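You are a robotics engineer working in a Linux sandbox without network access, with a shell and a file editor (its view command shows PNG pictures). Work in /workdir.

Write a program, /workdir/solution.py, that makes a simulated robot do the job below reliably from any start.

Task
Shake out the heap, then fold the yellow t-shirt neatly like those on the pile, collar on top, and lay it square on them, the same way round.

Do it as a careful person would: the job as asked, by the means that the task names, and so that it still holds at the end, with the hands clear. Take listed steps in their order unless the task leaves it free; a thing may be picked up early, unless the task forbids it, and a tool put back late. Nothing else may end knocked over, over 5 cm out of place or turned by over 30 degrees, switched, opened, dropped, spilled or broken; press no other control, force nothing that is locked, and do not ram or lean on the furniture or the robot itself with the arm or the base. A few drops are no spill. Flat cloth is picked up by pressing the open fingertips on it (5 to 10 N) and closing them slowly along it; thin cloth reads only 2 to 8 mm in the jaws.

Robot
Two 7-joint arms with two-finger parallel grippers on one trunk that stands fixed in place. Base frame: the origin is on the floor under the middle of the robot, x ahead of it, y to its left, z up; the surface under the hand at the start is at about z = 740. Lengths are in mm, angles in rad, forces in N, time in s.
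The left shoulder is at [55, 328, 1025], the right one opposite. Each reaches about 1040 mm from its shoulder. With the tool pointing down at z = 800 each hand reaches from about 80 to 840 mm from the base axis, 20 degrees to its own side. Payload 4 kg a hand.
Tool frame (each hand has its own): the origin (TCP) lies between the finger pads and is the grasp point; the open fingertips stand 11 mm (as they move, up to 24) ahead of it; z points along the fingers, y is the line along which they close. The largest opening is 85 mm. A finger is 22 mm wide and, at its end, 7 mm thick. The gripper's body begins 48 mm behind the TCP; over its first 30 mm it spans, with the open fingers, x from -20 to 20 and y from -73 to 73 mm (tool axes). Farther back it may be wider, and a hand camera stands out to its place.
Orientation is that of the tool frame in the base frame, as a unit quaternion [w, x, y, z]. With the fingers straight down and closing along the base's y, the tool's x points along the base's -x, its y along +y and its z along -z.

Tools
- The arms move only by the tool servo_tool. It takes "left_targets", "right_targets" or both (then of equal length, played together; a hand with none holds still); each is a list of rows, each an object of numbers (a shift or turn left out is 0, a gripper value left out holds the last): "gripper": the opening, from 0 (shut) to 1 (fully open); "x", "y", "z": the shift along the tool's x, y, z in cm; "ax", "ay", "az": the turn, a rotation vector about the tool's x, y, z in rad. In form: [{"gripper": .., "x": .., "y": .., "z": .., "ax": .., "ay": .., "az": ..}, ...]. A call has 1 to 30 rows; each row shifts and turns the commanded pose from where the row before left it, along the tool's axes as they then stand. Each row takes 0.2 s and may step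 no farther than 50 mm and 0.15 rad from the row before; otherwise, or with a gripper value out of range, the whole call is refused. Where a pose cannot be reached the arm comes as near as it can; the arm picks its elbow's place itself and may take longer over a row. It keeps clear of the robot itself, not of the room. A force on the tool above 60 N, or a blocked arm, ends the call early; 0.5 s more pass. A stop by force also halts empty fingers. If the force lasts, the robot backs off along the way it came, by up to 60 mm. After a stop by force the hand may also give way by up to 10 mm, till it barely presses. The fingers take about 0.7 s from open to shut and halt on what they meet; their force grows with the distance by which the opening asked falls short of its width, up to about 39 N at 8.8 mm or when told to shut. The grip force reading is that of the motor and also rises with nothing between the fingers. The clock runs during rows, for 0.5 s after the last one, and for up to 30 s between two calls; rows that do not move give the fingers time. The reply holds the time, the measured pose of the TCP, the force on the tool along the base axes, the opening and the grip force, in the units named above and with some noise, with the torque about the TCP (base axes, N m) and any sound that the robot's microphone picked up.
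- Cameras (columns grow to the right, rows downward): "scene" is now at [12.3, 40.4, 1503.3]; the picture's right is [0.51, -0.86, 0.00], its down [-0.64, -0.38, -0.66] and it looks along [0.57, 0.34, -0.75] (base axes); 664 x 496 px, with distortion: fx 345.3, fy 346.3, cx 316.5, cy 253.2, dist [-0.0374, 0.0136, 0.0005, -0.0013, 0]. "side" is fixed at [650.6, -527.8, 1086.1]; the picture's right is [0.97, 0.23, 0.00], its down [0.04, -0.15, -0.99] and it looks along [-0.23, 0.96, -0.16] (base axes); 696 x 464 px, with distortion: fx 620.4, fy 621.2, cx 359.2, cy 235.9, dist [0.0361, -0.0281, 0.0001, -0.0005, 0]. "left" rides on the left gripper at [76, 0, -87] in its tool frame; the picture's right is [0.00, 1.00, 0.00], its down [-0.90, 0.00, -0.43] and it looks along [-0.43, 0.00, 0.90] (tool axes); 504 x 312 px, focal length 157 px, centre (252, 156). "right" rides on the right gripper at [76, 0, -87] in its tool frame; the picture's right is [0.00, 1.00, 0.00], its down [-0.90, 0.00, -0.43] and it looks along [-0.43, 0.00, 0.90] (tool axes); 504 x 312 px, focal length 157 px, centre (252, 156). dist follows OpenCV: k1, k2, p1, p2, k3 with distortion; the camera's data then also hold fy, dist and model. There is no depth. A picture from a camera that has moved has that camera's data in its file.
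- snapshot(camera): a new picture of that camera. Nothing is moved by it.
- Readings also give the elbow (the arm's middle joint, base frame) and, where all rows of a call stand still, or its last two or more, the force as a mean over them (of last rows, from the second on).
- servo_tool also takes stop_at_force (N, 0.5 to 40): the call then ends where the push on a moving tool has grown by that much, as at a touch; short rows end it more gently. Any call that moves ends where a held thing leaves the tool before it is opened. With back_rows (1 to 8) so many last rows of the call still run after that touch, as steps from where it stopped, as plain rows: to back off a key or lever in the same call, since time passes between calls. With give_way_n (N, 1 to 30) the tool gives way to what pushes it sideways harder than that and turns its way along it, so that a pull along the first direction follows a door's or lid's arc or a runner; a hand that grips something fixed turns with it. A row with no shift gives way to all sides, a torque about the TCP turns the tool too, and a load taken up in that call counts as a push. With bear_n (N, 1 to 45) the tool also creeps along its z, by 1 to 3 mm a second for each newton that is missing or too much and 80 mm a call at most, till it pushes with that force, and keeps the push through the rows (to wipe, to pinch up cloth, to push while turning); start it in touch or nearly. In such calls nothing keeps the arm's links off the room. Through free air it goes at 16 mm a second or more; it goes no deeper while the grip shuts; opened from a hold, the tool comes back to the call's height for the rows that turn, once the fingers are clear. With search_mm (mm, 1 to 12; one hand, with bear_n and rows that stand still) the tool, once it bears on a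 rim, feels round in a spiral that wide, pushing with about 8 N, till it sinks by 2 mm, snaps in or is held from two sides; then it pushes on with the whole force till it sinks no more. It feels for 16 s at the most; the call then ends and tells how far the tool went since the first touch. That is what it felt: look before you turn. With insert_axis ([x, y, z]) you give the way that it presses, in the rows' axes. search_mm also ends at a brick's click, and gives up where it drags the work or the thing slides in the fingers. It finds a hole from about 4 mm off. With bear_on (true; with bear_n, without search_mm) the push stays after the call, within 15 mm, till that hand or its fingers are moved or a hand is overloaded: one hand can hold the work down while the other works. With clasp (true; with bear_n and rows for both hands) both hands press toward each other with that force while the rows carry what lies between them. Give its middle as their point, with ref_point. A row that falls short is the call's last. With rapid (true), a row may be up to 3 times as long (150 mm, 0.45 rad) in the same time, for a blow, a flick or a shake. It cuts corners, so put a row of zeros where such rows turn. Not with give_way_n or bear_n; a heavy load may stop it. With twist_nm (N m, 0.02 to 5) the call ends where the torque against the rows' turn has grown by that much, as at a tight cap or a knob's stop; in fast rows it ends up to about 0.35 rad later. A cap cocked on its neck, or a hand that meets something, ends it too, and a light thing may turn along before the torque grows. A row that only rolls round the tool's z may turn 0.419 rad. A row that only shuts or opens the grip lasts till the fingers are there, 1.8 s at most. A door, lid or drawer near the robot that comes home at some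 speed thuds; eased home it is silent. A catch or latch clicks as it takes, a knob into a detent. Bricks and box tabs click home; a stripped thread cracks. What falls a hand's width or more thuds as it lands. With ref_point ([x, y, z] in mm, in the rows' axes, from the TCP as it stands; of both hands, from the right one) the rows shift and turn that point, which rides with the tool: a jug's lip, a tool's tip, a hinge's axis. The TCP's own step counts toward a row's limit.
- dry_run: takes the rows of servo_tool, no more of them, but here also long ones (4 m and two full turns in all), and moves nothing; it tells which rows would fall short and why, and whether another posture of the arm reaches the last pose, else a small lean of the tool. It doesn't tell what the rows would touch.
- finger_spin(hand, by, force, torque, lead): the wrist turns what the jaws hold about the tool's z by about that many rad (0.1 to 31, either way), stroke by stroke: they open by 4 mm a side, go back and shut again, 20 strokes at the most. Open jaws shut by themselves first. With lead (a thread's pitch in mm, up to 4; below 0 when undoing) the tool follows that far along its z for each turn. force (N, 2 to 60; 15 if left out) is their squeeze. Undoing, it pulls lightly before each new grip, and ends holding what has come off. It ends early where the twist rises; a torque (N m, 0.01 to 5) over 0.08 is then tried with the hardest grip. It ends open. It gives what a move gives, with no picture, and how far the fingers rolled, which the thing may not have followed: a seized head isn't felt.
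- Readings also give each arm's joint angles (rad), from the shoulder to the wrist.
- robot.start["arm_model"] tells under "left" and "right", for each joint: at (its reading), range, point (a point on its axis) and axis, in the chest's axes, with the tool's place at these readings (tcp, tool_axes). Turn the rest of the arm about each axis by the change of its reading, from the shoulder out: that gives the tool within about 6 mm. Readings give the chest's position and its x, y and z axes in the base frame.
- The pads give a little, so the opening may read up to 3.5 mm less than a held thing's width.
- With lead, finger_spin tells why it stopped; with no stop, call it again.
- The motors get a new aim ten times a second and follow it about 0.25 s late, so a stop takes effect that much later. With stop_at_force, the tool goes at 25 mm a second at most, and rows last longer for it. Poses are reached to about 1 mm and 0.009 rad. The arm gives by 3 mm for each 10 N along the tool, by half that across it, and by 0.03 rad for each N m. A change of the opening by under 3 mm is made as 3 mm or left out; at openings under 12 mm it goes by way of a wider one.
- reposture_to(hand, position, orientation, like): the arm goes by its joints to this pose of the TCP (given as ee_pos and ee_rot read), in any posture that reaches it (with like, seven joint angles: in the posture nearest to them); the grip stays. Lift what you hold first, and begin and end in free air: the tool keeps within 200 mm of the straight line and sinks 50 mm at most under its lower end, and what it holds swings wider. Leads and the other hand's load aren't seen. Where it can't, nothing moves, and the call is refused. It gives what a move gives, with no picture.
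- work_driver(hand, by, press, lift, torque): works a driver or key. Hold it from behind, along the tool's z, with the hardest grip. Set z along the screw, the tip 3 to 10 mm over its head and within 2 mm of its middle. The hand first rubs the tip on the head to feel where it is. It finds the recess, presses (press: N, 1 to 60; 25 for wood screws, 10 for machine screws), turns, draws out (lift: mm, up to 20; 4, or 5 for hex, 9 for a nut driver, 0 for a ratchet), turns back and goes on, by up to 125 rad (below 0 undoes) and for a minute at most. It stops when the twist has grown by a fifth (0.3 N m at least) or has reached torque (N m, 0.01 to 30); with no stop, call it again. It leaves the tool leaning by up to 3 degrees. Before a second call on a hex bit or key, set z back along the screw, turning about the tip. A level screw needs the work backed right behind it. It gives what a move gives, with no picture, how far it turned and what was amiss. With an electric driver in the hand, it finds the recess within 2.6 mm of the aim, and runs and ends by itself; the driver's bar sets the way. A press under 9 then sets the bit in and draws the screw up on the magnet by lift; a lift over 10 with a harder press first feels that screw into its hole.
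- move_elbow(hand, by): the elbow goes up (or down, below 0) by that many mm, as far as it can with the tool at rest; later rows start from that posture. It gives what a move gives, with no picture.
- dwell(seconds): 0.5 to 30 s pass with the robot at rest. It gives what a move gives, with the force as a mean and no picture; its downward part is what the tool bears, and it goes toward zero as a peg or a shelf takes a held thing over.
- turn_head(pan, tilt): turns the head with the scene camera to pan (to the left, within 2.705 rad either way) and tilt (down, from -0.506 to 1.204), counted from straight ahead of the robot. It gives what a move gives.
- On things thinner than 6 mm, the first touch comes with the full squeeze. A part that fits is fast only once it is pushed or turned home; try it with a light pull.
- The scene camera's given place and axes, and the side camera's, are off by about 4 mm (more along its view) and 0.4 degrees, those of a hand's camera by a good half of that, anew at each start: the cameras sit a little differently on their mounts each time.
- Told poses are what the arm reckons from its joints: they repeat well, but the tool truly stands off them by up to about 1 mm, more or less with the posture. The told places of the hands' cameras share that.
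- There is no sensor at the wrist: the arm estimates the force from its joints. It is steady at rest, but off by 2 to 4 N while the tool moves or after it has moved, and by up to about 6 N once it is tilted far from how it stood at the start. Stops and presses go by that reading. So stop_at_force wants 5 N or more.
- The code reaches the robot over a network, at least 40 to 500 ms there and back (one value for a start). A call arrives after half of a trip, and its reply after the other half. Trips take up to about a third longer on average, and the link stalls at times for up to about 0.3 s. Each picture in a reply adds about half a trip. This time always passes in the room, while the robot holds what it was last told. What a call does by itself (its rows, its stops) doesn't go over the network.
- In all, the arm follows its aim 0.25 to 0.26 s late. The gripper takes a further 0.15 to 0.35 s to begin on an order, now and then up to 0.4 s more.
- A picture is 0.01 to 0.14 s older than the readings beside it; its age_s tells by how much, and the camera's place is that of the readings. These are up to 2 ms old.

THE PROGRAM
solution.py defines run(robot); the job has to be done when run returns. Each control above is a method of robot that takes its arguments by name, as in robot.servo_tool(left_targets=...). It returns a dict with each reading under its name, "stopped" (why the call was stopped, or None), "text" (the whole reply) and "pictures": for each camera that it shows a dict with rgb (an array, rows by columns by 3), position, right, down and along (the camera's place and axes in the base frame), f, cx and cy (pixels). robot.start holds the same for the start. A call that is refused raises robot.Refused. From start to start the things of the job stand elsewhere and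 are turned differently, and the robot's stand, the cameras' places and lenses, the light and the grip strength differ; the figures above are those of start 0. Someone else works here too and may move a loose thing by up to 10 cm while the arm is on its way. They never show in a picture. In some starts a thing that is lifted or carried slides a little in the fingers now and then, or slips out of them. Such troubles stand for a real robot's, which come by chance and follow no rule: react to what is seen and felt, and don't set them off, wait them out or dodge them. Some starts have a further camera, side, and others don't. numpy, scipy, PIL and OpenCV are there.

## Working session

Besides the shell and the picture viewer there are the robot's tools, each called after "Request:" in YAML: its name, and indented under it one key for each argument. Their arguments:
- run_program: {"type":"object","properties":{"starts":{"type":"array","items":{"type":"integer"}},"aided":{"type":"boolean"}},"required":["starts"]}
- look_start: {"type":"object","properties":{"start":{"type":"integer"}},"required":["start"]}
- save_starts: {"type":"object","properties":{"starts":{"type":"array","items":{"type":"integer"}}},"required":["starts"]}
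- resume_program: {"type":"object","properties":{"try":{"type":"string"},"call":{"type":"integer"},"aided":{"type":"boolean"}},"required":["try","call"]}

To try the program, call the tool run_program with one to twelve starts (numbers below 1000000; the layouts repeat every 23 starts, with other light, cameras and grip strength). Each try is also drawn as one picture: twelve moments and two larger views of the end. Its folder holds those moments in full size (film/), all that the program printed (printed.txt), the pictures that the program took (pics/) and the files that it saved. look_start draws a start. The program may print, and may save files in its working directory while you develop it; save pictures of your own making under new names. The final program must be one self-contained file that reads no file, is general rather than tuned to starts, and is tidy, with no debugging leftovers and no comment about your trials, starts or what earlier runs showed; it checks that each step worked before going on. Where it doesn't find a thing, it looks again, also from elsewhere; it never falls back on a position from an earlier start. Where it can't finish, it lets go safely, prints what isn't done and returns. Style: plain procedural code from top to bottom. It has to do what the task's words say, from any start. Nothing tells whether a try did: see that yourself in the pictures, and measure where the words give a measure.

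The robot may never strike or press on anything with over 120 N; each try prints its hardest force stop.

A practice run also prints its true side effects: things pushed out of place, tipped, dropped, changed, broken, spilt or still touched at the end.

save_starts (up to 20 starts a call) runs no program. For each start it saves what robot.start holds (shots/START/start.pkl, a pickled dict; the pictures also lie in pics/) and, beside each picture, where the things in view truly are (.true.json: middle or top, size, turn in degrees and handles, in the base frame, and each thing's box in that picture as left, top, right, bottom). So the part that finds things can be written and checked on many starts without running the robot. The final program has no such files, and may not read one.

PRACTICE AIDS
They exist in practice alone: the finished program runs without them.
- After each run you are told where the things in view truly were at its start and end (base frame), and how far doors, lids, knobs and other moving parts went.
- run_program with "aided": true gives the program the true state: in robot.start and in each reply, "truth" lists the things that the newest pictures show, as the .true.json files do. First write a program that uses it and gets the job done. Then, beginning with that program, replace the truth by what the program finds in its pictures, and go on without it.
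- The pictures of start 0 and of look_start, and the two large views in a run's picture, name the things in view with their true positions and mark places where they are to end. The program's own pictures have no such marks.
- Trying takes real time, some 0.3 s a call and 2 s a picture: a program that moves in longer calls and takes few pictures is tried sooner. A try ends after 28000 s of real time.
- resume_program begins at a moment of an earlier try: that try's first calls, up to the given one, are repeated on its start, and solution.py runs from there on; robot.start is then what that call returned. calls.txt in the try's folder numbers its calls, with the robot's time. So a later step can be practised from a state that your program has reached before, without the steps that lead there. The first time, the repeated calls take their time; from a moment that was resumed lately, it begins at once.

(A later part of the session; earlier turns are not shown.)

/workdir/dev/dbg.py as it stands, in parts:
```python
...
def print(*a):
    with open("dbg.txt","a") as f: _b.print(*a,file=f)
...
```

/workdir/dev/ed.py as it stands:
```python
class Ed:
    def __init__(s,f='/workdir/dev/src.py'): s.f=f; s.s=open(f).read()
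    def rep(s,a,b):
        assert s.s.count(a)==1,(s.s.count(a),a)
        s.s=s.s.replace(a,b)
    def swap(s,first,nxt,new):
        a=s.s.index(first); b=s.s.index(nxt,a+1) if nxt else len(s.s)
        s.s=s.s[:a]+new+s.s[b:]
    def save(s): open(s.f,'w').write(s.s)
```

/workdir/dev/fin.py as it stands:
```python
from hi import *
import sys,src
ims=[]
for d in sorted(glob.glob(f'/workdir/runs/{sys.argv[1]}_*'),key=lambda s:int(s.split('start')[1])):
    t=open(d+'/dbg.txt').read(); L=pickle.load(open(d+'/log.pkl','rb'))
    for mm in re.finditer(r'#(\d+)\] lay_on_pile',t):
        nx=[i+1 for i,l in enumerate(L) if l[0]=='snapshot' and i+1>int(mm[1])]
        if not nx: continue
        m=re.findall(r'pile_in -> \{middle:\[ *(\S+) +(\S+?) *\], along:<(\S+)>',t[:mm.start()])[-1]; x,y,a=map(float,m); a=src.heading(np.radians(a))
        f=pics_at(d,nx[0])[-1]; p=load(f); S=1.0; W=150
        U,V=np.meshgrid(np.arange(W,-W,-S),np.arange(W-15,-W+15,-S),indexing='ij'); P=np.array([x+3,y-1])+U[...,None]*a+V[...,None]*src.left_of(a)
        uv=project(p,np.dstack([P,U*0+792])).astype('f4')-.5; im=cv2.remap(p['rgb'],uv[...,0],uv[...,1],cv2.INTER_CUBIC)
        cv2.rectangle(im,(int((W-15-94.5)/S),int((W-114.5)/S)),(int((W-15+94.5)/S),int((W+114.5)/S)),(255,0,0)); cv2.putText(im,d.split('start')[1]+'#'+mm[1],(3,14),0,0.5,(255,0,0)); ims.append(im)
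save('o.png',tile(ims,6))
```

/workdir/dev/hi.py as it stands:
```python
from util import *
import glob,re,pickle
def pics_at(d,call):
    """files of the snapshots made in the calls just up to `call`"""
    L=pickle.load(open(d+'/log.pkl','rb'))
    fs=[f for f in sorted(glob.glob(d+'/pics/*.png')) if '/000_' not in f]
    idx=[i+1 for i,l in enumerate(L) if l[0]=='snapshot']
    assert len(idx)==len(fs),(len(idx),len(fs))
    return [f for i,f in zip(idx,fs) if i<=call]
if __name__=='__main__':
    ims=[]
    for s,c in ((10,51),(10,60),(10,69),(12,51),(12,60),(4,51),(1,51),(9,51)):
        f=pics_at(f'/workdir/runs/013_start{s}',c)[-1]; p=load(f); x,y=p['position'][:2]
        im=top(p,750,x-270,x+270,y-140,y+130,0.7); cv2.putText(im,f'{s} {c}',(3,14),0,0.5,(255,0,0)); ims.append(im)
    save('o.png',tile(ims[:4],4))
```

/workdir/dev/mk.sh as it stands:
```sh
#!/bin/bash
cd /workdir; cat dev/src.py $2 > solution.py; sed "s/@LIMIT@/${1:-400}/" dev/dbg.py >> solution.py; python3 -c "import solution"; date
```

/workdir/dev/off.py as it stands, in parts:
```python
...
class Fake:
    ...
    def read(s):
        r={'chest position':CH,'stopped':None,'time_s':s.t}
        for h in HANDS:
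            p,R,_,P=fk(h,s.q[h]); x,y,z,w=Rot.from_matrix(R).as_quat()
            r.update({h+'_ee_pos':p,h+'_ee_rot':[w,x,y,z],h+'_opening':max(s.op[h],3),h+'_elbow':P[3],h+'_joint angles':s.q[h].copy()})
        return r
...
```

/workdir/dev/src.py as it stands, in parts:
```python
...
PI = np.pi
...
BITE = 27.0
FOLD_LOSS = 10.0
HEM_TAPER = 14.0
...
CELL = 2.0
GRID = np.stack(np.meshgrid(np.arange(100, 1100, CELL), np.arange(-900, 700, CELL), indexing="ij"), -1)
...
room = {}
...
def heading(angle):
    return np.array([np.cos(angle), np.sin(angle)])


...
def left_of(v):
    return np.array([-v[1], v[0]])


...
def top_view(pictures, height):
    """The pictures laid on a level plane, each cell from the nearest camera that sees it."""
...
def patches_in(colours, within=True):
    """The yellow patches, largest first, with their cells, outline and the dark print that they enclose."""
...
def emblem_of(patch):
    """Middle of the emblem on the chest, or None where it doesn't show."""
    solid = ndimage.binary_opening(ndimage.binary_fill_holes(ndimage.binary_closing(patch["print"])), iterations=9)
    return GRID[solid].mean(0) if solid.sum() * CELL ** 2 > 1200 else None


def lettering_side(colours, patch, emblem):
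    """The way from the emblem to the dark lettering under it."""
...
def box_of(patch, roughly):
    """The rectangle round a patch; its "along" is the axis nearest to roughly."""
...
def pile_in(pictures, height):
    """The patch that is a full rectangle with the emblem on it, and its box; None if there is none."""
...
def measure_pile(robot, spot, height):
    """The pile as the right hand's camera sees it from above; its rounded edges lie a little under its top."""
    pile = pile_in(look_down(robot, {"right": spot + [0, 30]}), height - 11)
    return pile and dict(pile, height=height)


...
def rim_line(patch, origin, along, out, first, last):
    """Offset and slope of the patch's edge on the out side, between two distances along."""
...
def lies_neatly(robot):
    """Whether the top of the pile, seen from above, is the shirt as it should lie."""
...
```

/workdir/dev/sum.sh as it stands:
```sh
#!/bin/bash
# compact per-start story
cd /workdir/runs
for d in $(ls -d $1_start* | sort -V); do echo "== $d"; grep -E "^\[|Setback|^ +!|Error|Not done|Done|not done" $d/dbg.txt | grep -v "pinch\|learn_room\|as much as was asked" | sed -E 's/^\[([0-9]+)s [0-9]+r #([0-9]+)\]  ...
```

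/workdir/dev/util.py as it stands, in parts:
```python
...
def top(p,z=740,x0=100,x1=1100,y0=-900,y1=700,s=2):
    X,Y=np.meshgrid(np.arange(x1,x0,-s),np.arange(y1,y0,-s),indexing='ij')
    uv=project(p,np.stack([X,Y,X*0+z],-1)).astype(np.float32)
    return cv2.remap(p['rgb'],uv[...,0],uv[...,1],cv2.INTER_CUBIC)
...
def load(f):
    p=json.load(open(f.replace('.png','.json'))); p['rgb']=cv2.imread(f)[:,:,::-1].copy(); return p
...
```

View /workdir/dev/o2.png

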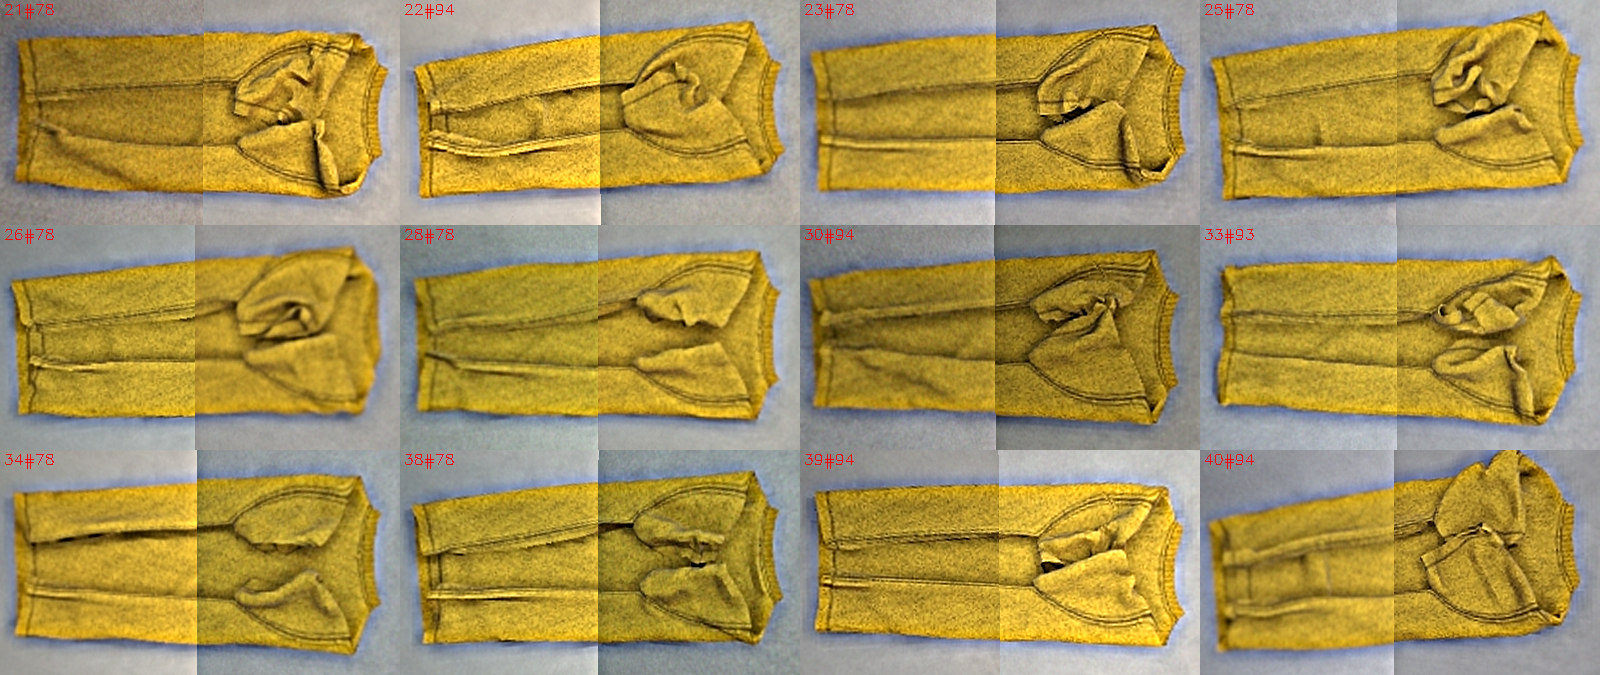

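View /workdir/dev/o.png

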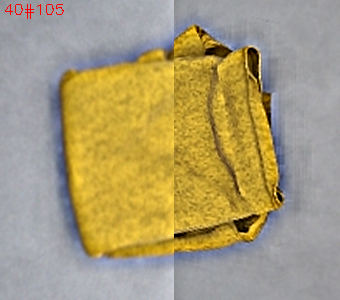

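```bash
cd /workdir/dev && cat > t9.py <<'E'
from hi import *
import sys,src
from src import *
np.set_printoptions(precision=1,suppress=True,linewidth=200)
def pic(f):
    p=dict(load(f)); p['rgb']=np.ascontiguousarray(p['rgb'][:165]); return p
def cases(runs):
  for run in runs:
    for d in sorted(glob.glob(f'/workdir/runs/{run}_*'),key=lambda s:int(s.split('start')[1])):
        t=open(d+'/dbg.txt').read(); L=pickle.load(open(d+'/log.pkl','rb'))
        for mm in re.finditer(r'#(\d+)\] lay_on_pile',t):
            lg=re.search(r'lies_neatly',t[mm.start():])
            if not lg: continue
            nx=[i+1 for i,l in enumerate(L) if l[0]=='snapshot' and i+1>int(mm[1])+4]
            fs=pics_at(d,nx[0])[-2:]
            room['table']=float(re.search(r'table:(\S+),',t)[1]); h=float(re.findall(r'height:([\d.]+)',t)[-1])
            room['pile']=dict(pile_in([pic(fs[0])],h-11),height=h)
            yield d.split('/')[-1],pic(fs[1])
if __name__=='__main__':
  for name,p in cases(sys.argv[1:]):
    pile=room['pile']; h=pile['height']+14; top=pile_in([p],h); col=top_view([p],h); a=pile['along']; c=left_of(a)
    o=[]
    for out in (c,-c,-a):
        off,sl=rim_line(top,pile['middle'],left_of(out),out,-70,71); o+= [np.percentile((top['cells']-pile['middle'])@out,99.9)-off]
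    pts=top['emblem']+np.arange(-105,40,2.)[:,None,None]*a+np.array([-70,-64,-58,58,64,70])[:,None]*c
    red=ndimage.map_coordinates(col[...,0],np.moveaxis((pts-GRID[0,0])/CELL,2,0),order=1).reshape(-1,2,3).mean(2)
    dark=1-red/ndimage.grey_closing(red,size=(7,1))
    print(name,np.array(o),(100*dark.max(0)).round(),round(top['width']),round(top['length']),round(top['fill'],2))
E
python3 t9.py 021 022
```

```text
021_start2 [4.  3.5 1.5] [3. 5.] 207 223 0.92
021_start3 [2.2 1.3 0.4] [3. 5.] 198 219 0.94
021_start7 [2.3 7.2 0.6] [7. 5.] 210 212 0.9
021_start8 [1.2 0.8 0.3] [15. 15.] 187 214 0.95
021_start13 [2.  0.9 0.7] [4. 6.] 190 211 0.94
021_start15 [0.9 1.4 1. ] [ 7. 13.] 189 210 0.94
021_start16 [1.2 4.3 1.4] [3. 5.] 206 222 0.91
021_start17 [1.3 4.3 1. ] [5. 9.] 200 224 0.91
021_start19 [0.9 1.  1.1] [9. 4.] 192 216 0.94
021_start20 [1.  2.1 0.6] [7. 9.] 190 215 0.94
022_start21 [0.8 4.3 0.8] [5. 6.] 206 221 0.92
022_start22 [0.7 3.5 1.7] [ 6. 13.] 194 220 0.93
022_start23 [2.3 9.9 1.4] [5. 3.] 212 218 0.9
022_start25 [5.8 1.2 1.8] [7. 7.] 206 222 0.92
022_start26 [0.9 2.2 1.1] [4. 3.] 200 227 0.92
022_start28 [0.2 1.5 0.7] [4. 4.] 198 223 0.94
022_start30 [2.6 3.7 2.2] [11.  8.] 206 231 0.93
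022_start33 [6.9 6.1 1.9] [ 3. 12.] 215 224 0.91
022_start34 [1.5 2.1 1. ] [3. 5.] 207 231 0.94
022_start38 [2.4 4.6 1. ] [4. 4.] 210 230 0.91
022_start39 [6.2 1.7 0.9] [ 3. 11.] 204 224 0.92
```

```bash
cd /workdir/dev && cp src.py src_022.py && python3 - <<'E'
from ed import Ed
e=Ed()
e.rep('''HEM_TAPER = 14.0
''','''
# Side folds spring open a little when the shirt is carried, so they are laid this much farther in.
HEM_TUCK, SLEEVE_TUCK = 16.0, 9.0
''')
e.rep('''    """Fold one side with its sleeve onto the back: side 1 is the far one.

    The hem is folded narrower than the shoulders, since it springs open a little when it is carried.
    """
''','''    """Fold one side with its sleeve onto the back: side 1 is the far one."""
''')
e.rep('''    for hand, at, crease, rest in (("left", hem_corner, half - HEM_TAPER, 16), ("right", cuff, half + 1, 17 if side > 0 else 22)):
''','''    for hand, at, tuck, rest in (("left", hem_corner, HEM_TUCK, 16), ("right", cuff, SLEEVE_TUCK, 17 if side > 0 else 24)):
''')
e.rep('''(2 * crease - edge + BITE + FOLD_LOSS) * out''','''(2 * (half - tuck) - edge + BITE + FOLD_LOSS) * out''')
e.rep('''    creases = half - HEM_TAPER * np.array([1.0, 0.4])
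    width = creases + (frame["widths"] / 2 if side > 0 else creases)
''','''    width = half - SLEEVE_TUCK + (frame["widths"] / 2 if side > 0 else half - SLEEVE_TUCK)
''')
e.rep('''    if abs(box["width"] - room["pile"]["width"] - 6) > 22 or abs(box["length"] - room["pile"]["length"] - 6) > 22 or box["fill"] < 0.87:
''','''    if max(abs(box[size] - room["pile"][size]) for size in ("width", "length")) > 24 or box["fill"] < 0.85:
''')
e.swap('def box_of','def look_down','''def box_of(patch, along):
    """The rectangle round a patch, with its length the given way."""
    axes = np.array([along, left_of(along)])
    low, high = np.percentile(patch["cells"] @ axes.T, [0.2, 99.8], axis=0)
    length, width = high - low + CELL
    return {"middle": (low + high) / 2 @ axes, "along": along, "length": length, "width": width,
            "fill": patch["area"] / (length * width)}


''')
e.swap('def pile_in','def measure_pile','''def pile_in(pictures, height):
    """The patch that is a full rectangle with the emblem on it, with its box along to the collar; None if there is none."""
    colours = top_view(pictures, height)
    for patch in patches_in(colours):
        emblem = emblem_of(patch)
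        if emblem is not None and 25000 < patch["area"] < 70000:
            turn = np.radians(cv2.minAreaRect(patch["outline"].astype(np.float32))[2])
            down = lettering_side(colours, patch, emblem)
            box = box_of(patch, min((heading(turn + k * PI / 2) for k in range(4)), key=lambda axis: axis @ down))
            if box["fill"] > 0.82:
                return dict(patch, emblem=emblem, **box)
    return None


''')
e.swap('def lies_neatly','def take_off_pile','''def lies_neatly(robot):
    """Whether the shirt on the pile, seen from above, has the pile's size, edges and way round, with nothing sticking out."""
    pile = room["pile"]
    top = measure_pile(robot, pile["middle"], pile["height"] + 25)
    if not top:
        return False
    along, across = pile["along"], left_of(pile["along"])
    sides = np.array([across, -across, -along, along])
    reach, pile_reach = (np.percentile((patch["cells"] - pile["middle"]) @ sides.T, 99.9, axis=0) for patch in (top, pile))
    edges, slopes = np.transpose([rim_line(top, pile["middle"], left_of(out), out, -70, 71) for out in sides[:3]])
    shift = top["emblem"] - pile["emblem"]
    print("overhang", reach - pile_reach, reach[:3] - edges, 100 * slopes, shift @ sides.T[:, [0, 3]])
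    flush = (reach - pile_reach).max() < 19 and (reach - pile_reach).reshape(2, 2).sum(axis=1).max() < 26
    square = top["along"] @ along > 0.9 and abs(slopes.mean()) < 0.07 and (reach[:3] - edges).max() < 12
    return flush and square and abs(shift @ across) < 15 and -15 < shift @ along < 28


''')
e.save()
E
python3 off.py 12 fold; cat > t10.py <<'E'
from t9 import *
for name,p in cases(sys.argv[1:]):
    src.look_down=lambda *a:[p]
    print(name,end=' '); print('     ',lies_neatly(None))
E
python3 t10.py 021 022 | paste - -
```

```text
== c_fold right elbow y -653.0
  gap 25.49 cam-palm take_by_crease:858/pinch:300 n=4 seed4 L[560  70 860] R[671  38 856] q3 0.6 -0.6
  gap 30.52 palm-palm fold_in_half:836/swing_over:790/release:316 n=5 seed1 L[ 687 -157  833] R[ 574 -180  830] q3 0.2 -1.2
  gap 33.35 palm-palm fold_in_half:836/swing_over:789 n=2 seed1 L[ 685 -118  788] R[ 571 -140  785] q3 0.2 -1.1
021_start2 overhang [10.5 15.7  3.9  3.3] [4.  3.5 1.5] [-10.5  10.7   3.6] [-5.1  9.4]	      False
021_start3 overhang [15.7  2.8  6.4 -3.2] [2.2 1.3 0.4] [-7.4 -1.2 -0.6] [7.5 1.7]	      True
021_start7 overhang [ 9.4 23.1  7.5 -8.2] [2.3 7.2 0.6] [-5.8 17.1 -0. ] [  3.3 -12.5]	      False
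021_start8 overhang [ 8.2  0.6  7.  -6. ] [1.2 0.8 0.3] [-4.   2.3 -0.6] [ 6.2 -5.5]	      True
021_start13 overhang [ 3.2  7.   1.9 -4.4] [2.  0.9 0.7] [-6.1  5.3 -1.5] [0.7 7.6]	      True
021_start15 overhang [ 9.1  3.2  8.  -9. ] [0.9 1.4 1. ] [-0.2  1.9 -1.8] [-6.3 -8. ]	      True
021_start16 overhang [ 8.1 18.7 15.7 -7.3] [1.2 4.3 1.4] [-4.9  9.5  2.9] [-6.7 -5.6]	      False
021_start17 overhang [ 7.6 11.5  2.7  5. ] [1.3 4.3 1. ] [-4.6  8.9  1.9] [ 7.8 10.8]	      True
021_start19 overhang [ 1.4 12.6 13.  -8.7] [0.9 1.  1.1] [-2.8  4.3  2.3] [ -5.9 -12. ]	      True
021_start20 overhang [-2.7 13.3  8.1 -6.5] [1.  2.1 0.6] [-1.6  9.   0.4] [-0.7 -1.4]	      True
022_start21 overhang [ 6.8 17.5  8.6 -3.4] [0.8 4.3 0.8] [-2.2 10.4 -0.6] [-3.6  1.4]	      True
022_start22 overhang [ 1.  12.9  4.   1.9] [0.7 3.5 1.7] [-0.7  7.6  4.9] [1.5 4.6]	      True
022_start23 overhang [ 7.9 23.7 -3.6  8. ] [2.3 9.9 1.4] [-5.6 16.8 -3.5] [-2. 13.]	      False
022_start25 overhang [20.8  4.5 -2.4 10.8] [5.8 1.2 1.8] [-13.5  -1.2  -4.9] [14.9  9.4]	      False
022_start26 overhang [ 7.8 13.5 -1.4 15.8] [0.9 2.2 1.1] [-3.9  4.9 -2.5] [ 2.3 23.6]	      True
022_start28 overhang [ 1.9 15.5  4.4  4.9] [0.2 1.5 0.7] [-1.8  5.1  3.4] [-5.7 10.8]	      True
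022_start30 overhang [11.1 10.7  2.9  9.6] [2.6 3.7 2.2] [-6.3  7.5  4.3] [ 1.9 12.9]	      True
022_start33 overhang [20.8 10.5 -6.2 12.7] [6.9 6.1 1.9] [-16.2  12.2  -4.1] [ 3.7 17.8]	      False
022_start34 overhang [12.7 11.1  1.9 11.8] [1.5 2.1 1. ] [-4.5  4.3 -0.6] [-3.1 16.2]	      True
022_start38 overhang [ 8.6 20.1  2.7  9.7] [2.4 4.6 1. ] [-5.3 11.2  1.8] [-2.8 13.3]	      False
022_start39 overhang [15.6  8.6  3.8  3.6] [6.2 1.7 0.9] [-9.1  5.   1.4] [-0.9 13.7]	      True
```

```bash
cd /workdir/dev && ./mk.sh 700
```

```text
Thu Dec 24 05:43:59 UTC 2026
```

Request:
run_program:
  starts: [24,27,29,31,32,35,36,37,41,42,43,48]
  aided: false

```text
start 24: the program ran to its end; ended at 298 s after 105 calls; force stops 0; side effects: none; picture: runs/023_start24/film.png
truly, at the start (base frame, mm): yellow t-shirt middle [614.0, 257.0, 772.0], its own corners (two of the hem, then the upper outer ends) [[620.0, 336.0, 741.0], [618.0, 263.0, 741.0], [509.0, 222.0, 741.0], [697.0, 301.0, 741.0]], the middle of its top edge [580.0, 177.0, 745.0], 21% lying open
truly, at the end (base frame, mm): yellow t-shirt middle [400.0, -505.0, 797.0], its own corners (two of the hem, then the upper outer ends) [[498.0, -480.0, 783.0], [458.0, -550.0, 792.0], [437.0, -511.0, 803.0], [464.0, -519.0, 810.0]], the middle of its top edge [518.0, -535.0, 783.0], 30% lying open; folded yellow t-shirt middle [401.0, -510.0, 771.0], turned -103.0 degrees; folded yellow t-shirt middle [411.0, -510.0, 750.0], turned -106.0 degrees

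start 27: the program ran to its end; ended at 701 s after 276 calls; force stops 0; side effects: tee is still touched; picture: runs/023_start27/film.png
truly, at the start (base frame, mm): yellow t-shirt middle [671.0, 347.0, 772.0], its own corners (two of the hem, then the upper outer ends) [[670.0, 426.0, 741.0], [675.0, 353.0, 741.0], [571.0, 301.0, 741.0], [750.0, 398.0, 741.0]], the middle of its top edge [645.0, 264.0, 745.0], 21% lying open
truly, at the end (base frame, mm): yellow t-shirt middle [424.0, -23.0, 750.0], its own corners (two of the hem, then the upper outer ends) [[522.0, 123.0, 742.0], [343.0, 210.0, 744.0], [600.0, -16.0, 744.0], [448.0, -188.0, 744.0]], the middle of its top edge [425.0, -191.0, 758.0], 56% lying open

start 29: the program ran to its end; ended at 276 s after 119 calls; force stops 0; side effects: none; picture: runs/023_start29/film.png
truly, at the start (base frame, mm): yellow t-shirt middle [676.0, 380.0, 772.0], its own corners (two of the hem, then the upper outer ends) [[683.0, 459.0, 741.0], [680.0, 386.0, 741.0], [571.0, 346.0, 741.0], [760.0, 422.0, 741.0]], the middle of its top edge [641.0, 300.0, 745.0], 21% lying open
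truly, at the end (base frame, mm): yellow t-shirt middle [507.0, -444.0, 797.0], its own corners (two of the hem, then the upper outer ends) [[614.0, -459.0, 791.0], [577.0, -520.0, 789.0], [505.0, -436.0, 806.0], [551.0, -474.0, 810.0]], the middle of its top edge [606.0, -491.0, 783.0], 26% lying open; folded yellow t-shirt middle [503.0, -451.0, 771.0], turned -115.0 degrees; folded yellow t-shirt middle [512.0, -447.0, 750.0], turned -118.0 degrees

start 31: the program ran to its end; ended at 249 s after 105 calls; force stops 0; side effects: none; picture: runs/023_start31/film.png
truly, at the start (base frame, mm): yellow t-shirt middle [659.0, 254.0, 772.0], its own corners (two of the hem, then the upper outer ends) [[678.0, 331.0, 741.0], [664.0, 259.0, 741.0], [550.0, 235.0, 741.0], [749.0, 283.0, 741.0]], the middle of its top edge [613.0, 180.0, 745.0], 21% lying open
truly, at the end (base frame, mm): yellow t-shirt middle [464.0, -492.0, 797.0], its own corners (two of the hem, then the upper outer ends) [[543.0, -476.0, 787.0], [498.0, -551.0, 797.0], [539.0, -468.0, 801.0], [496.0, -535.0, 797.0]], the middle of its top edge [592.0, -521.0, 783.0], 28% lying open; folded yellow t-shirt middle [480.0, -497.0, 771.0], turned -109.0 degrees; folded yellow t-shirt middle [490.0, -495.0, 750.0], turned -112.0 degrees

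start 32: the program ran to its end; ended at 263 s after 105 calls; force stops 0; side effects: none; picture: runs/023_start32/film.png
truly, at the start (base frame, mm): yellow t-shirt middle [585.0, 441.0, 772.0], its own corners (two of the hem, then the upper outer ends) [[555.0, 515.0, 741.0], [586.0, 449.0, 741.0], [508.0, 362.0, 741.0], [639.0, 518.0, 741.0]], the middle of its top edge [591.0, 355.0, 745.0], 20% lying open
truly, at the end (base frame, mm): yellow t-shirt middle [441.0, -358.0, 795.0], its own corners (two of the hem, then the upper outer ends) [[533.0, -311.0, 790.0], [548.0, -385.0, 789.0], [456.0, -322.0, 808.0], [472.0, -421.0, 794.0]], the middle of its top edge [555.0, -323.0, 783.0], 26% lying open; folded yellow t-shirt middle [449.0, -356.0, 771.0], turned -82.0 degrees; folded yellow t-shirt middle [461.0, -346.0, 750.0], turned -84.0 degrees

start 35: the program ran to its end; ended at 255 s after 105 calls; force stops 0; side effects: none; picture: runs/023_start35/film.png
truly, at the start (base frame, mm): yellow t-shirt middle [613.0, 267.0, 772.0], its own corners (two of the hem, then the upper outer ends) [[599.0, 345.0, 741.0], [615.0, 274.0, 741.0], [521.0, 206.0, 741.0], [682.0, 331.0, 741.0]], the middle of its top edge [600.0, 181.0, 745.0], 21% lying open
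truly, at the end (base frame, mm): yellow t-shirt middle [435.0, -494.0, 798.0], its own corners (two of the hem, then the upper outer ends) [[499.0, -441.0, 783.0], [532.0, -512.0, 791.0], [490.0, -481.0, 805.0], [494.0, -455.0, 807.0]], the middle of its top edge [550.0, -456.0, 783.0], 28% lying open; folded yellow t-shirt middle [449.0, -498.0, 771.0], turned -70.0 degrees; folded yellow t-shirt middle [458.0, -489.0, 750.0], turned -73.0 degrees

start 36: the program ran to its end; ended at 244 s after 105 calls; force stops 0; side effects: none; picture: runs/023_start36/film.png
truly, at the start (base frame, mm): yellow t-shirt middle [617.0, 309.0, 772.0], its own corners (two of the hem, then the upper outer ends) [[594.0, 385.0, 741.0], [619.0, 317.0, 741.0], [532.0, 239.0, 741.0], [679.0, 381.0, 741.0]], the middle of its top edge [614.0, 223.0, 745.0], 21% lying open
truly, at the end (base frame, mm): yellow t-shirt middle [438.0, -514.0, 798.0], its own corners (two of the hem, then the upper outer ends) [[499.0, -451.0, 783.0], [507.0, -520.0, 790.0], [504.0, -499.0, 807.0], [494.0, -496.0, 799.0]], the middle of its top edge [563.0, -480.0, 783.0], 28% lying open; folded yellow t-shirt middle [454.0, -507.0, 771.0], turned -71.0 degrees; folded yellow t-shirt middle [463.0, -498.0, 750.0], turned -74.0 degrees

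start 37: the program ran to its end; ended at 264 s after 105 calls; force stops 0; side effects: none; picture: runs/023_start37/film.png
truly, at the start (base frame, mm): yellow t-shirt middle [606.0, 395.0, 772.0], its own corners (two of the hem, then the upper outer ends) [[589.0, 473.0, 741.0], [608.0, 403.0, 741.0], [516.0, 332.0, 741.0], [673.0, 461.0, 741.0]], the middle of its top edge [596.0, 309.0, 745.0], 21% lying open
truly, at the end (base frame, mm): yellow t-shirt middle [387.0, -411.0, 794.0], its own corners (two of the hem, then the upper outer ends) [[462.0, -316.0, 783.0], [487.0, -408.0, 789.0], [402.0, -382.0, 797.0], [433.0, -467.0, 791.0]], the middle of its top edge [495.0, -362.0, 783.0], 27% lying open; folded yellow t-shirt middle [402.0, -406.0, 771.0], turned -71.0 degrees; folded yellow t-shirt middle [411.0, -396.0, 750.0], turned -73.0 degrees

start 41: the program ran to its end; ended at 267 s after 105 calls; force stops 0; side effects: none; picture: runs/023_start41/film.png
truly, at the start (base frame, mm): yellow t-shirt middle [625.0, 264.0, 772.0], its own corners (two of the hem, then the upper outer ends) [[604.0, 341.0, 741.0], [627.0, 271.0, 741.0], [538.0, 195.0, 741.0], [689.0, 333.0, 741.0]], the middle of its top edge [620.0, 177.0, 745.0], 21% lying open
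truly, at the end (base frame, mm): yellow t-shirt middle [410.0, -503.0, 796.0], its own corners (two of the hem, then the upper outer ends) [[472.0, -435.0, 785.0], [500.0, -537.0, 786.0], [445.0, -477.0, 799.0], [452.0, -455.0, 796.0]], the middle of its top edge [533.0, -475.0, 780.0], 29% lying open; folded yellow t-shirt middle [414.0, -501.0, 771.0], turned -73.0 degrees; folded yellow t-shirt middle [424.0, -490.0, 750.0], turned -75.0 degrees

start 42: the program ran to its end; ended at 690 s after 297 calls; force stops 0; side effects: none; picture: runs/023_start42/film.png
truly, at the start (base frame, mm): yellow t-shirt middle [548.0, 364.0, 772.0], its own corners (two of the hem, then the upper outer ends) [[542.0, 443.0, 741.0], [552.0, 371.0, 741.0], [451.0, 313.0, 741.0], [624.0, 421.0, 741.0]], the middle of its top edge [528.0, 280.0, 745.0], 20% lying open
truly, at the end (base frame, mm): yellow t-shirt middle [421.0, -509.0, 795.0], its own corners (two of the hem, then the upper outer ends) [[518.0, -504.0, 785.0], [504.0, -600.0, 788.0], [453.0, -491.0, 806.0], [466.0, -528.0, 799.0]], the middle of its top edge [525.0, -555.0, 784.0], 27% lying open; folded yellow t-shirt middle [425.0, -511.0, 771.0], turned -107.0 degrees; folded yellow t-shirt middle [435.0, -510.0, 750.0], turned -110.0 degrees

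start 43: the program ran to its end; ended at 266 s after 105 calls; force stops 0; side effects: none; picture: runs/023_start43/film.png
truly, at the start (base frame, mm): yellow t-shirt middle [602.0, 265.0, 772.0], its own corners (two of the hem, then the upper outer ends) [[568.0, 337.0, 741.0], [603.0, 273.0, 741.0], [528.0, 182.0, 741.0], [653.0, 344.0, 741.0]], the middle of its top edge [612.0, 179.0, 745.0], 20% lying open
truly, at the end (base frame, mm): yellow t-shirt middle [393.0, -498.0, 796.0], its own corners (two of the hem, then the upper outer ends) [[494.0, -482.0, 785.0], [486.0, -544.0, 785.0], [427.0, -493.0, 817.0], [422.0, -559.0, 793.0]], the middle of its top edge [501.0, -502.0, 783.0], 25% lying open; folded yellow t-shirt middle [405.0, -497.0, 771.0], turned -99.0 degrees; folded yellow t-shirt middle [414.0, -500.0, 750.0], turned -102.0 degrees

start 48: the program ran to its end; ended at 701 s after 291 calls; force stops 0; side effects: tee is still touched; picture: runs/023_start48/film.png
truly, at the start (base frame, mm): yellow t-shirt middle [691.0, 347.0, 772.0], its own corners (two of the hem, then the upper outer ends) [[685.0, 426.0, 741.0], [695.0, 353.0, 741.0], [594.0, 295.0, 741.0], [767.0, 403.0, 741.0]], the middle of its top edge [671.0, 262.0, 745.0], 20% lying open
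truly, at the end (base frame, mm): yellow t-shirt middle [593.0, -6.0, 1118.0], its own corners (two of the hem, then the upper outer ends) [[576.0, 135.0, 961.0], [561.0, -154.0, 934.0], [617.0, -210.0, 1242.0], [625.0, 211.0, 1246.0]], the middle of its top edge [638.0, -9.0, 1115.0], 26% lying open
```

```bash
cd /workdir/dev; ./sum.sh 023 | grep -A1 -E "start(27|42|48|29)"; ./sum.sh 023 | grep -c '!'; grep -H "overhang" ../runs/023*/dbg.txt | sed -E 's/.*start//; s/.dbg.txt:overhang//' ; python3 fin.py 023
```

```text
== 023_start27
open_heap@51#22 lay_strip@65#27 spread@92#34 lay_by_hem@116#46 fold_side@150#60 fold_side@166#69 fold_in_half@184#78 take_by_crease@208#89 lay_on_pile@229#95 let_go@241#99 take_off_pile@262#105 lay_strip@278#111 let_go@294#114 open_heap@309#123 lay_strip@320#128 spread@346#135 spread@384#151 lay_by_hem@413#163 fold_side@445#177 fold_side@462#186 fold_in_half@479#195 take_by_crease@505#206 lay_on_pile@525#212 let_go@538#216 take_off_pile@557#222 lay_strip@572#228 let_go@587#231 open_heap@603#240 lay_strip@614#245 lay_strip@647#254 spread@670#261 
== 023_start29
open_heap@45#22 lay_strip@57#27 spread@83#34 lay_by_hem@106#46 lay_by_hem@136#60 fold_side@169#74 fold_side@184#83 fold_in_half@198#92 take_by_crease@222#103 lay_on_pile@242#109 let_go@256#113 Done: the shirt lies folded on the pile. 
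--
== 023_start42
! 1 move_elbow ['left hand OOR: row 1'] open_heap@42#23 lay_strip@55#28 spread@80#35 lay_by_hem@104#47 fold_side@136#61 Setback: a side fold is not straight let_go@152#70 open_heap@166#79 lay_strip@176#84 spread@200#91 spread@234#107 open_heap@263#119 lay_strip@273#124 spread@300#131 open_heap@323#143 lay_strip@334#148 spread@360#155 spread@397#171 lay_by_hem@424#183 Setback: the fingers did not get hold of the cloth let_go@439#189 open_heap@452#198 lay_strip@463#203 spread@489#210 spread@522#226 lay_by_hem@548#238 fold_side@579#252 fold_side@595#261 fold_in_half@612#270 take_by_crease@636#281 lay_on_pile@656#287 let_go@671#291 Done: the shirt lies folded on the pile. 
--
== 023_start48
open_heap@46#22 lay_strip@58#27 spread@83#34 lay_by_hem@106#46 fold_side@136#60 Setback: the fingers did not get hold of the cloth let_go@149#66 fold_side@163#75 Setback: the fingers did not get hold of the cloth let_go@175#81 fold_side@190#90 Setback: the fingers did not get hold of the cloth let_go@202#96 open_heap@216#105 lay_strip@226#110 spread@251#117 spread@288#133 open_heap@316#145 lay_strip@328#150 spread@352#157 spread@383#173 open_heap@412#185 lay_strip@424#190 lay_strip@453#199 spread@477#206 open_heap@503#218 lay_strip@516#223 spread@540#230 open_heap@563#242 lay_strip@576#247 spread@602#254 open_heap@626#266 lay_strip@638#271 lay_strip@669#280 spread@692#287 
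1
24 [11.6 12.2 -4.1 16.4] [0.7 7.9 0.7] [-2.1 15.2  4.1] [ 8.3 21.4]
27 [-4.4  9.5  1.3  3. ] [0.8 2.7 0.9] [-1.3  7.9 -3.4] [-18.4   4.1]
27 [-5.1 13.3  1.3  2.5] [0.5 6.3 2.6] [-1.6 14.2  9.8] [-10.1   9.4]
29 [10.  -3.4 -6.6  5.5] [4.  4.1 0.2] [-8.6  7.7  1.5] [10.9 17.8]
31 [ 4.   1.9  9.2 15.1] [5.  0.7 0.8] [-9.9  1.4  1.4] [ 0.4 15.4]
32 [ 1.1 -2.8 -2.9  7.9] [3.6 2.1 0.6] [-6.5  5.1 -0.5] [11.2  7.6]
35 [13.6  2.3  3.2  4.7] [2.  7.1 0.5] [-7.  14.4 -2.6] [12.7 13.4]
36 [-2.5  4.4  9.5  8.2] [1.3 1.8 1.8] [-0.   6.8  4.6] [-6.2 12.2]
37 [ 5.3 -2.4  3.4  3.3] [2.1 0.2 1.3] [-5.2 -0.7  4.2] [6.1 2.7]
41 [ 3.6 11.9 -2.3 15.1] [2.4 5.1 1.7] [-5.4  9.5  5.7] [-1.1 23.5]
42 [ 0.9  7.2 -3.3  7.4] [2.4 3.1 1.7] [-5.6  8.5 -5.9] [0.4 8.3]
43 [ 2.5  0.5  1.2 -2.3] [5.3 0.8 2.6] [-7.1  2.6 -6.6] [-1.7  3.9]Traceback (most recent call last):
  File "/workdir/dev/fin.py", line 9, in <module>
    m=re.findall(r'pile_in -> \{middle:\[ *(\S+) +(\S+?) *\], along:<(\S+)>',t[:mm.start()])[-1]; x,y,a=map(float,m); a=src.heading(np.radians(a))
      ~~~~~~~~~~~~~~~~~~~~~~~~~~~~~~~~~~~~~~~~~~~~~~~~~~~~~~~~~~~~~~~~~~~~~~~~~~~~~~~~~~~~~~^^^^
IndexError: list index out of range
```

View /workdir/dev/o.png

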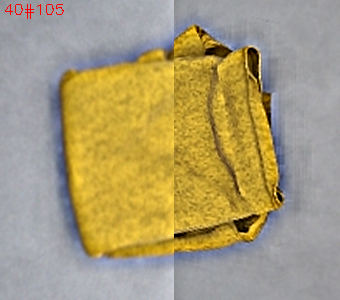

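```bash
cd /workdir/dev && python3 - <<'E'
s=open('fin.py').read()
s=s.replace("r'pile_in -> \\{middle:\\[ *(\\S+) +(\\S+?) *\\], along:<(\\S+)>'","r'box_of -> \\{middle:\\[ *(\\S+) +(\\S+?) *\\], along:<(\\S+)>.*\\n +pile_in'")
open('fin.py','w').write(s)
E
python3 fin.py 023; cp o.png o2.png; python3 st2.py 023 take_by_crease all 6 -140 140 14 1.05 140; cd ../runs; awk '/fold_side/{f=1} f{print} /open_heap/{if(f)exit}' 023_start48/dbg.txt | cut -c1-200 | head -24; head -3 023_start42/dbg.txt | cut -c1-200;  awk '/fold_side/{f=1} f{print} /Setback/{if(f)exit}' 023_start42/dbg.txt | cut -c1-200; grep -A4 "#183" 023_start42/dbg.txt | cut -c1-200
```

```text
[136s 449r #60] fold_side [patch(area=140520,mid=[630.5  50.3]), {origin:[609.1 257.8], up:<-84.2>, widths:[318.2 317.5]}, 1]
[139s 451r #62] pinch [{left:[[762.  252.7], <-174.2>, arr], right:[[877.  -18.8], <-174.2>, arr]}]
Setback: the fingers did not get hold of the cloth
[149s 496r #66] let_go []
     shirt_in -> patch(area=140636,mid=[642.6  58.2])
     box_of -> {middle:[ 597.3 -454.6], along:<-6.5>, length:224.33, width:189.94, fill:0.94}
     pile_in -> patch(area=40228,mid=[ 597.3 -454.6])
     shirt_in -> patch(area=141944,mid=[633.5  50.7])
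     hem_of -> {middle:[611.2 260.5], up:<-85.4>, half:155.54}
     middle_line -> {origin:[609.7 260.4], up:<-83.2>, widths:[312.1 317.9]}
     flat_frame -> {origin:[609.7 260.4], up:<-83.2>, widths:[312.1 317.9]}
[163s 519r #75] fold_side [patch(area=141944,mid=[633.5  50.7]), {origin:[609.7 260.4], up:<-83.2>, widths:[312.1 317.9]}, 1]
[166s 521r #77] pinch [{left:[[758.4 254.2], <-173.2>, arr], right:[[868.9 -35. ], <-173.2>, arr]}]
Setback: the fingers did not get hold of the cloth
[175s 564r #81] let_go []
     shirt_in -> patch(area=142060,mid=[643.8  61. ])
     box_of -> {middle:[ 597.4 -454.6], along:<-6.5>, length:224.14, width:190.09, fill:0.94}
     pile_in -> patch(area=40228,mid=[ 597.4 -454.6])
     shirt_in -> patch(area=142004,mid=[635.1  52.8])
     hem_of -> {middle:[612.4 263.3], up:<-85.7>, half:152.73}
     middle_line -> {origin:[611.2 263.2], up:<-84.4>, widths:[303.7 307. ]}
     flat_frame -> {origin:[611.2 263.2], up:<-84.4>, widths:[303.7 307. ]}
[190s 591r #90] fold_side [patch(area=142004,mid=[635.1  52.8]), {origin:[611.2 263.2], up:<-84.4>, widths:[303.7 307. ]}, 1]
[193s 593r #92] pinch [{left:[[760.  257.8], <-174.4>, arr], right:[[881.1 -22.6], <-174.4>, arr]}]
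      ! 1 move_elbow ['left hand out of reach, approached as far as the arm can: row 1']
     table_edge -> 184.00
      ! 8 servo_tool ["stopped in row 8 (right hand): the force on the tool changed by as much as was asked; the commanded pose now lies on the row's line, as far along as the tool got"]
[136s 461r #61] fold_side [patch(area=137152,mid=[517.4  56.7]), {origin:[520.6 261.9], up:<-91.2>, widths:[315.9 318.3]}, 1]
[140s 462r #63] pinch [{left:[[675.8 237.7], <178.8>, arr], right:[[720.4 -61.1], <178.8>, arr]}]
      {'left': (3.2, 3.4), 'right': (2.4, 27.1)}
     shirt_in -> patch(area=77376,mid=[456.8  39.2])
     middle_line -> {origin:[463.7 263.1], up:<-91.8>, widths:[164.8 189.3]}
Setback: a side fold is not straight
[424s 1565r #183] lay_by_hem [{middle:[658.7 -20.2], up:<175.2>, half:154.06}]
[430s 1568r #185] pinch [{left:[[670.1 114.4], <175.2>, arr], right:[[ 647.3 -154.8], <175.2>, arr]}]
Setback: the fingers did not get hold of the cloth
[439s 1601r #189] let_go []
     shirt_in -> patch(area=93396,mid=[480.2  -8.7])
```

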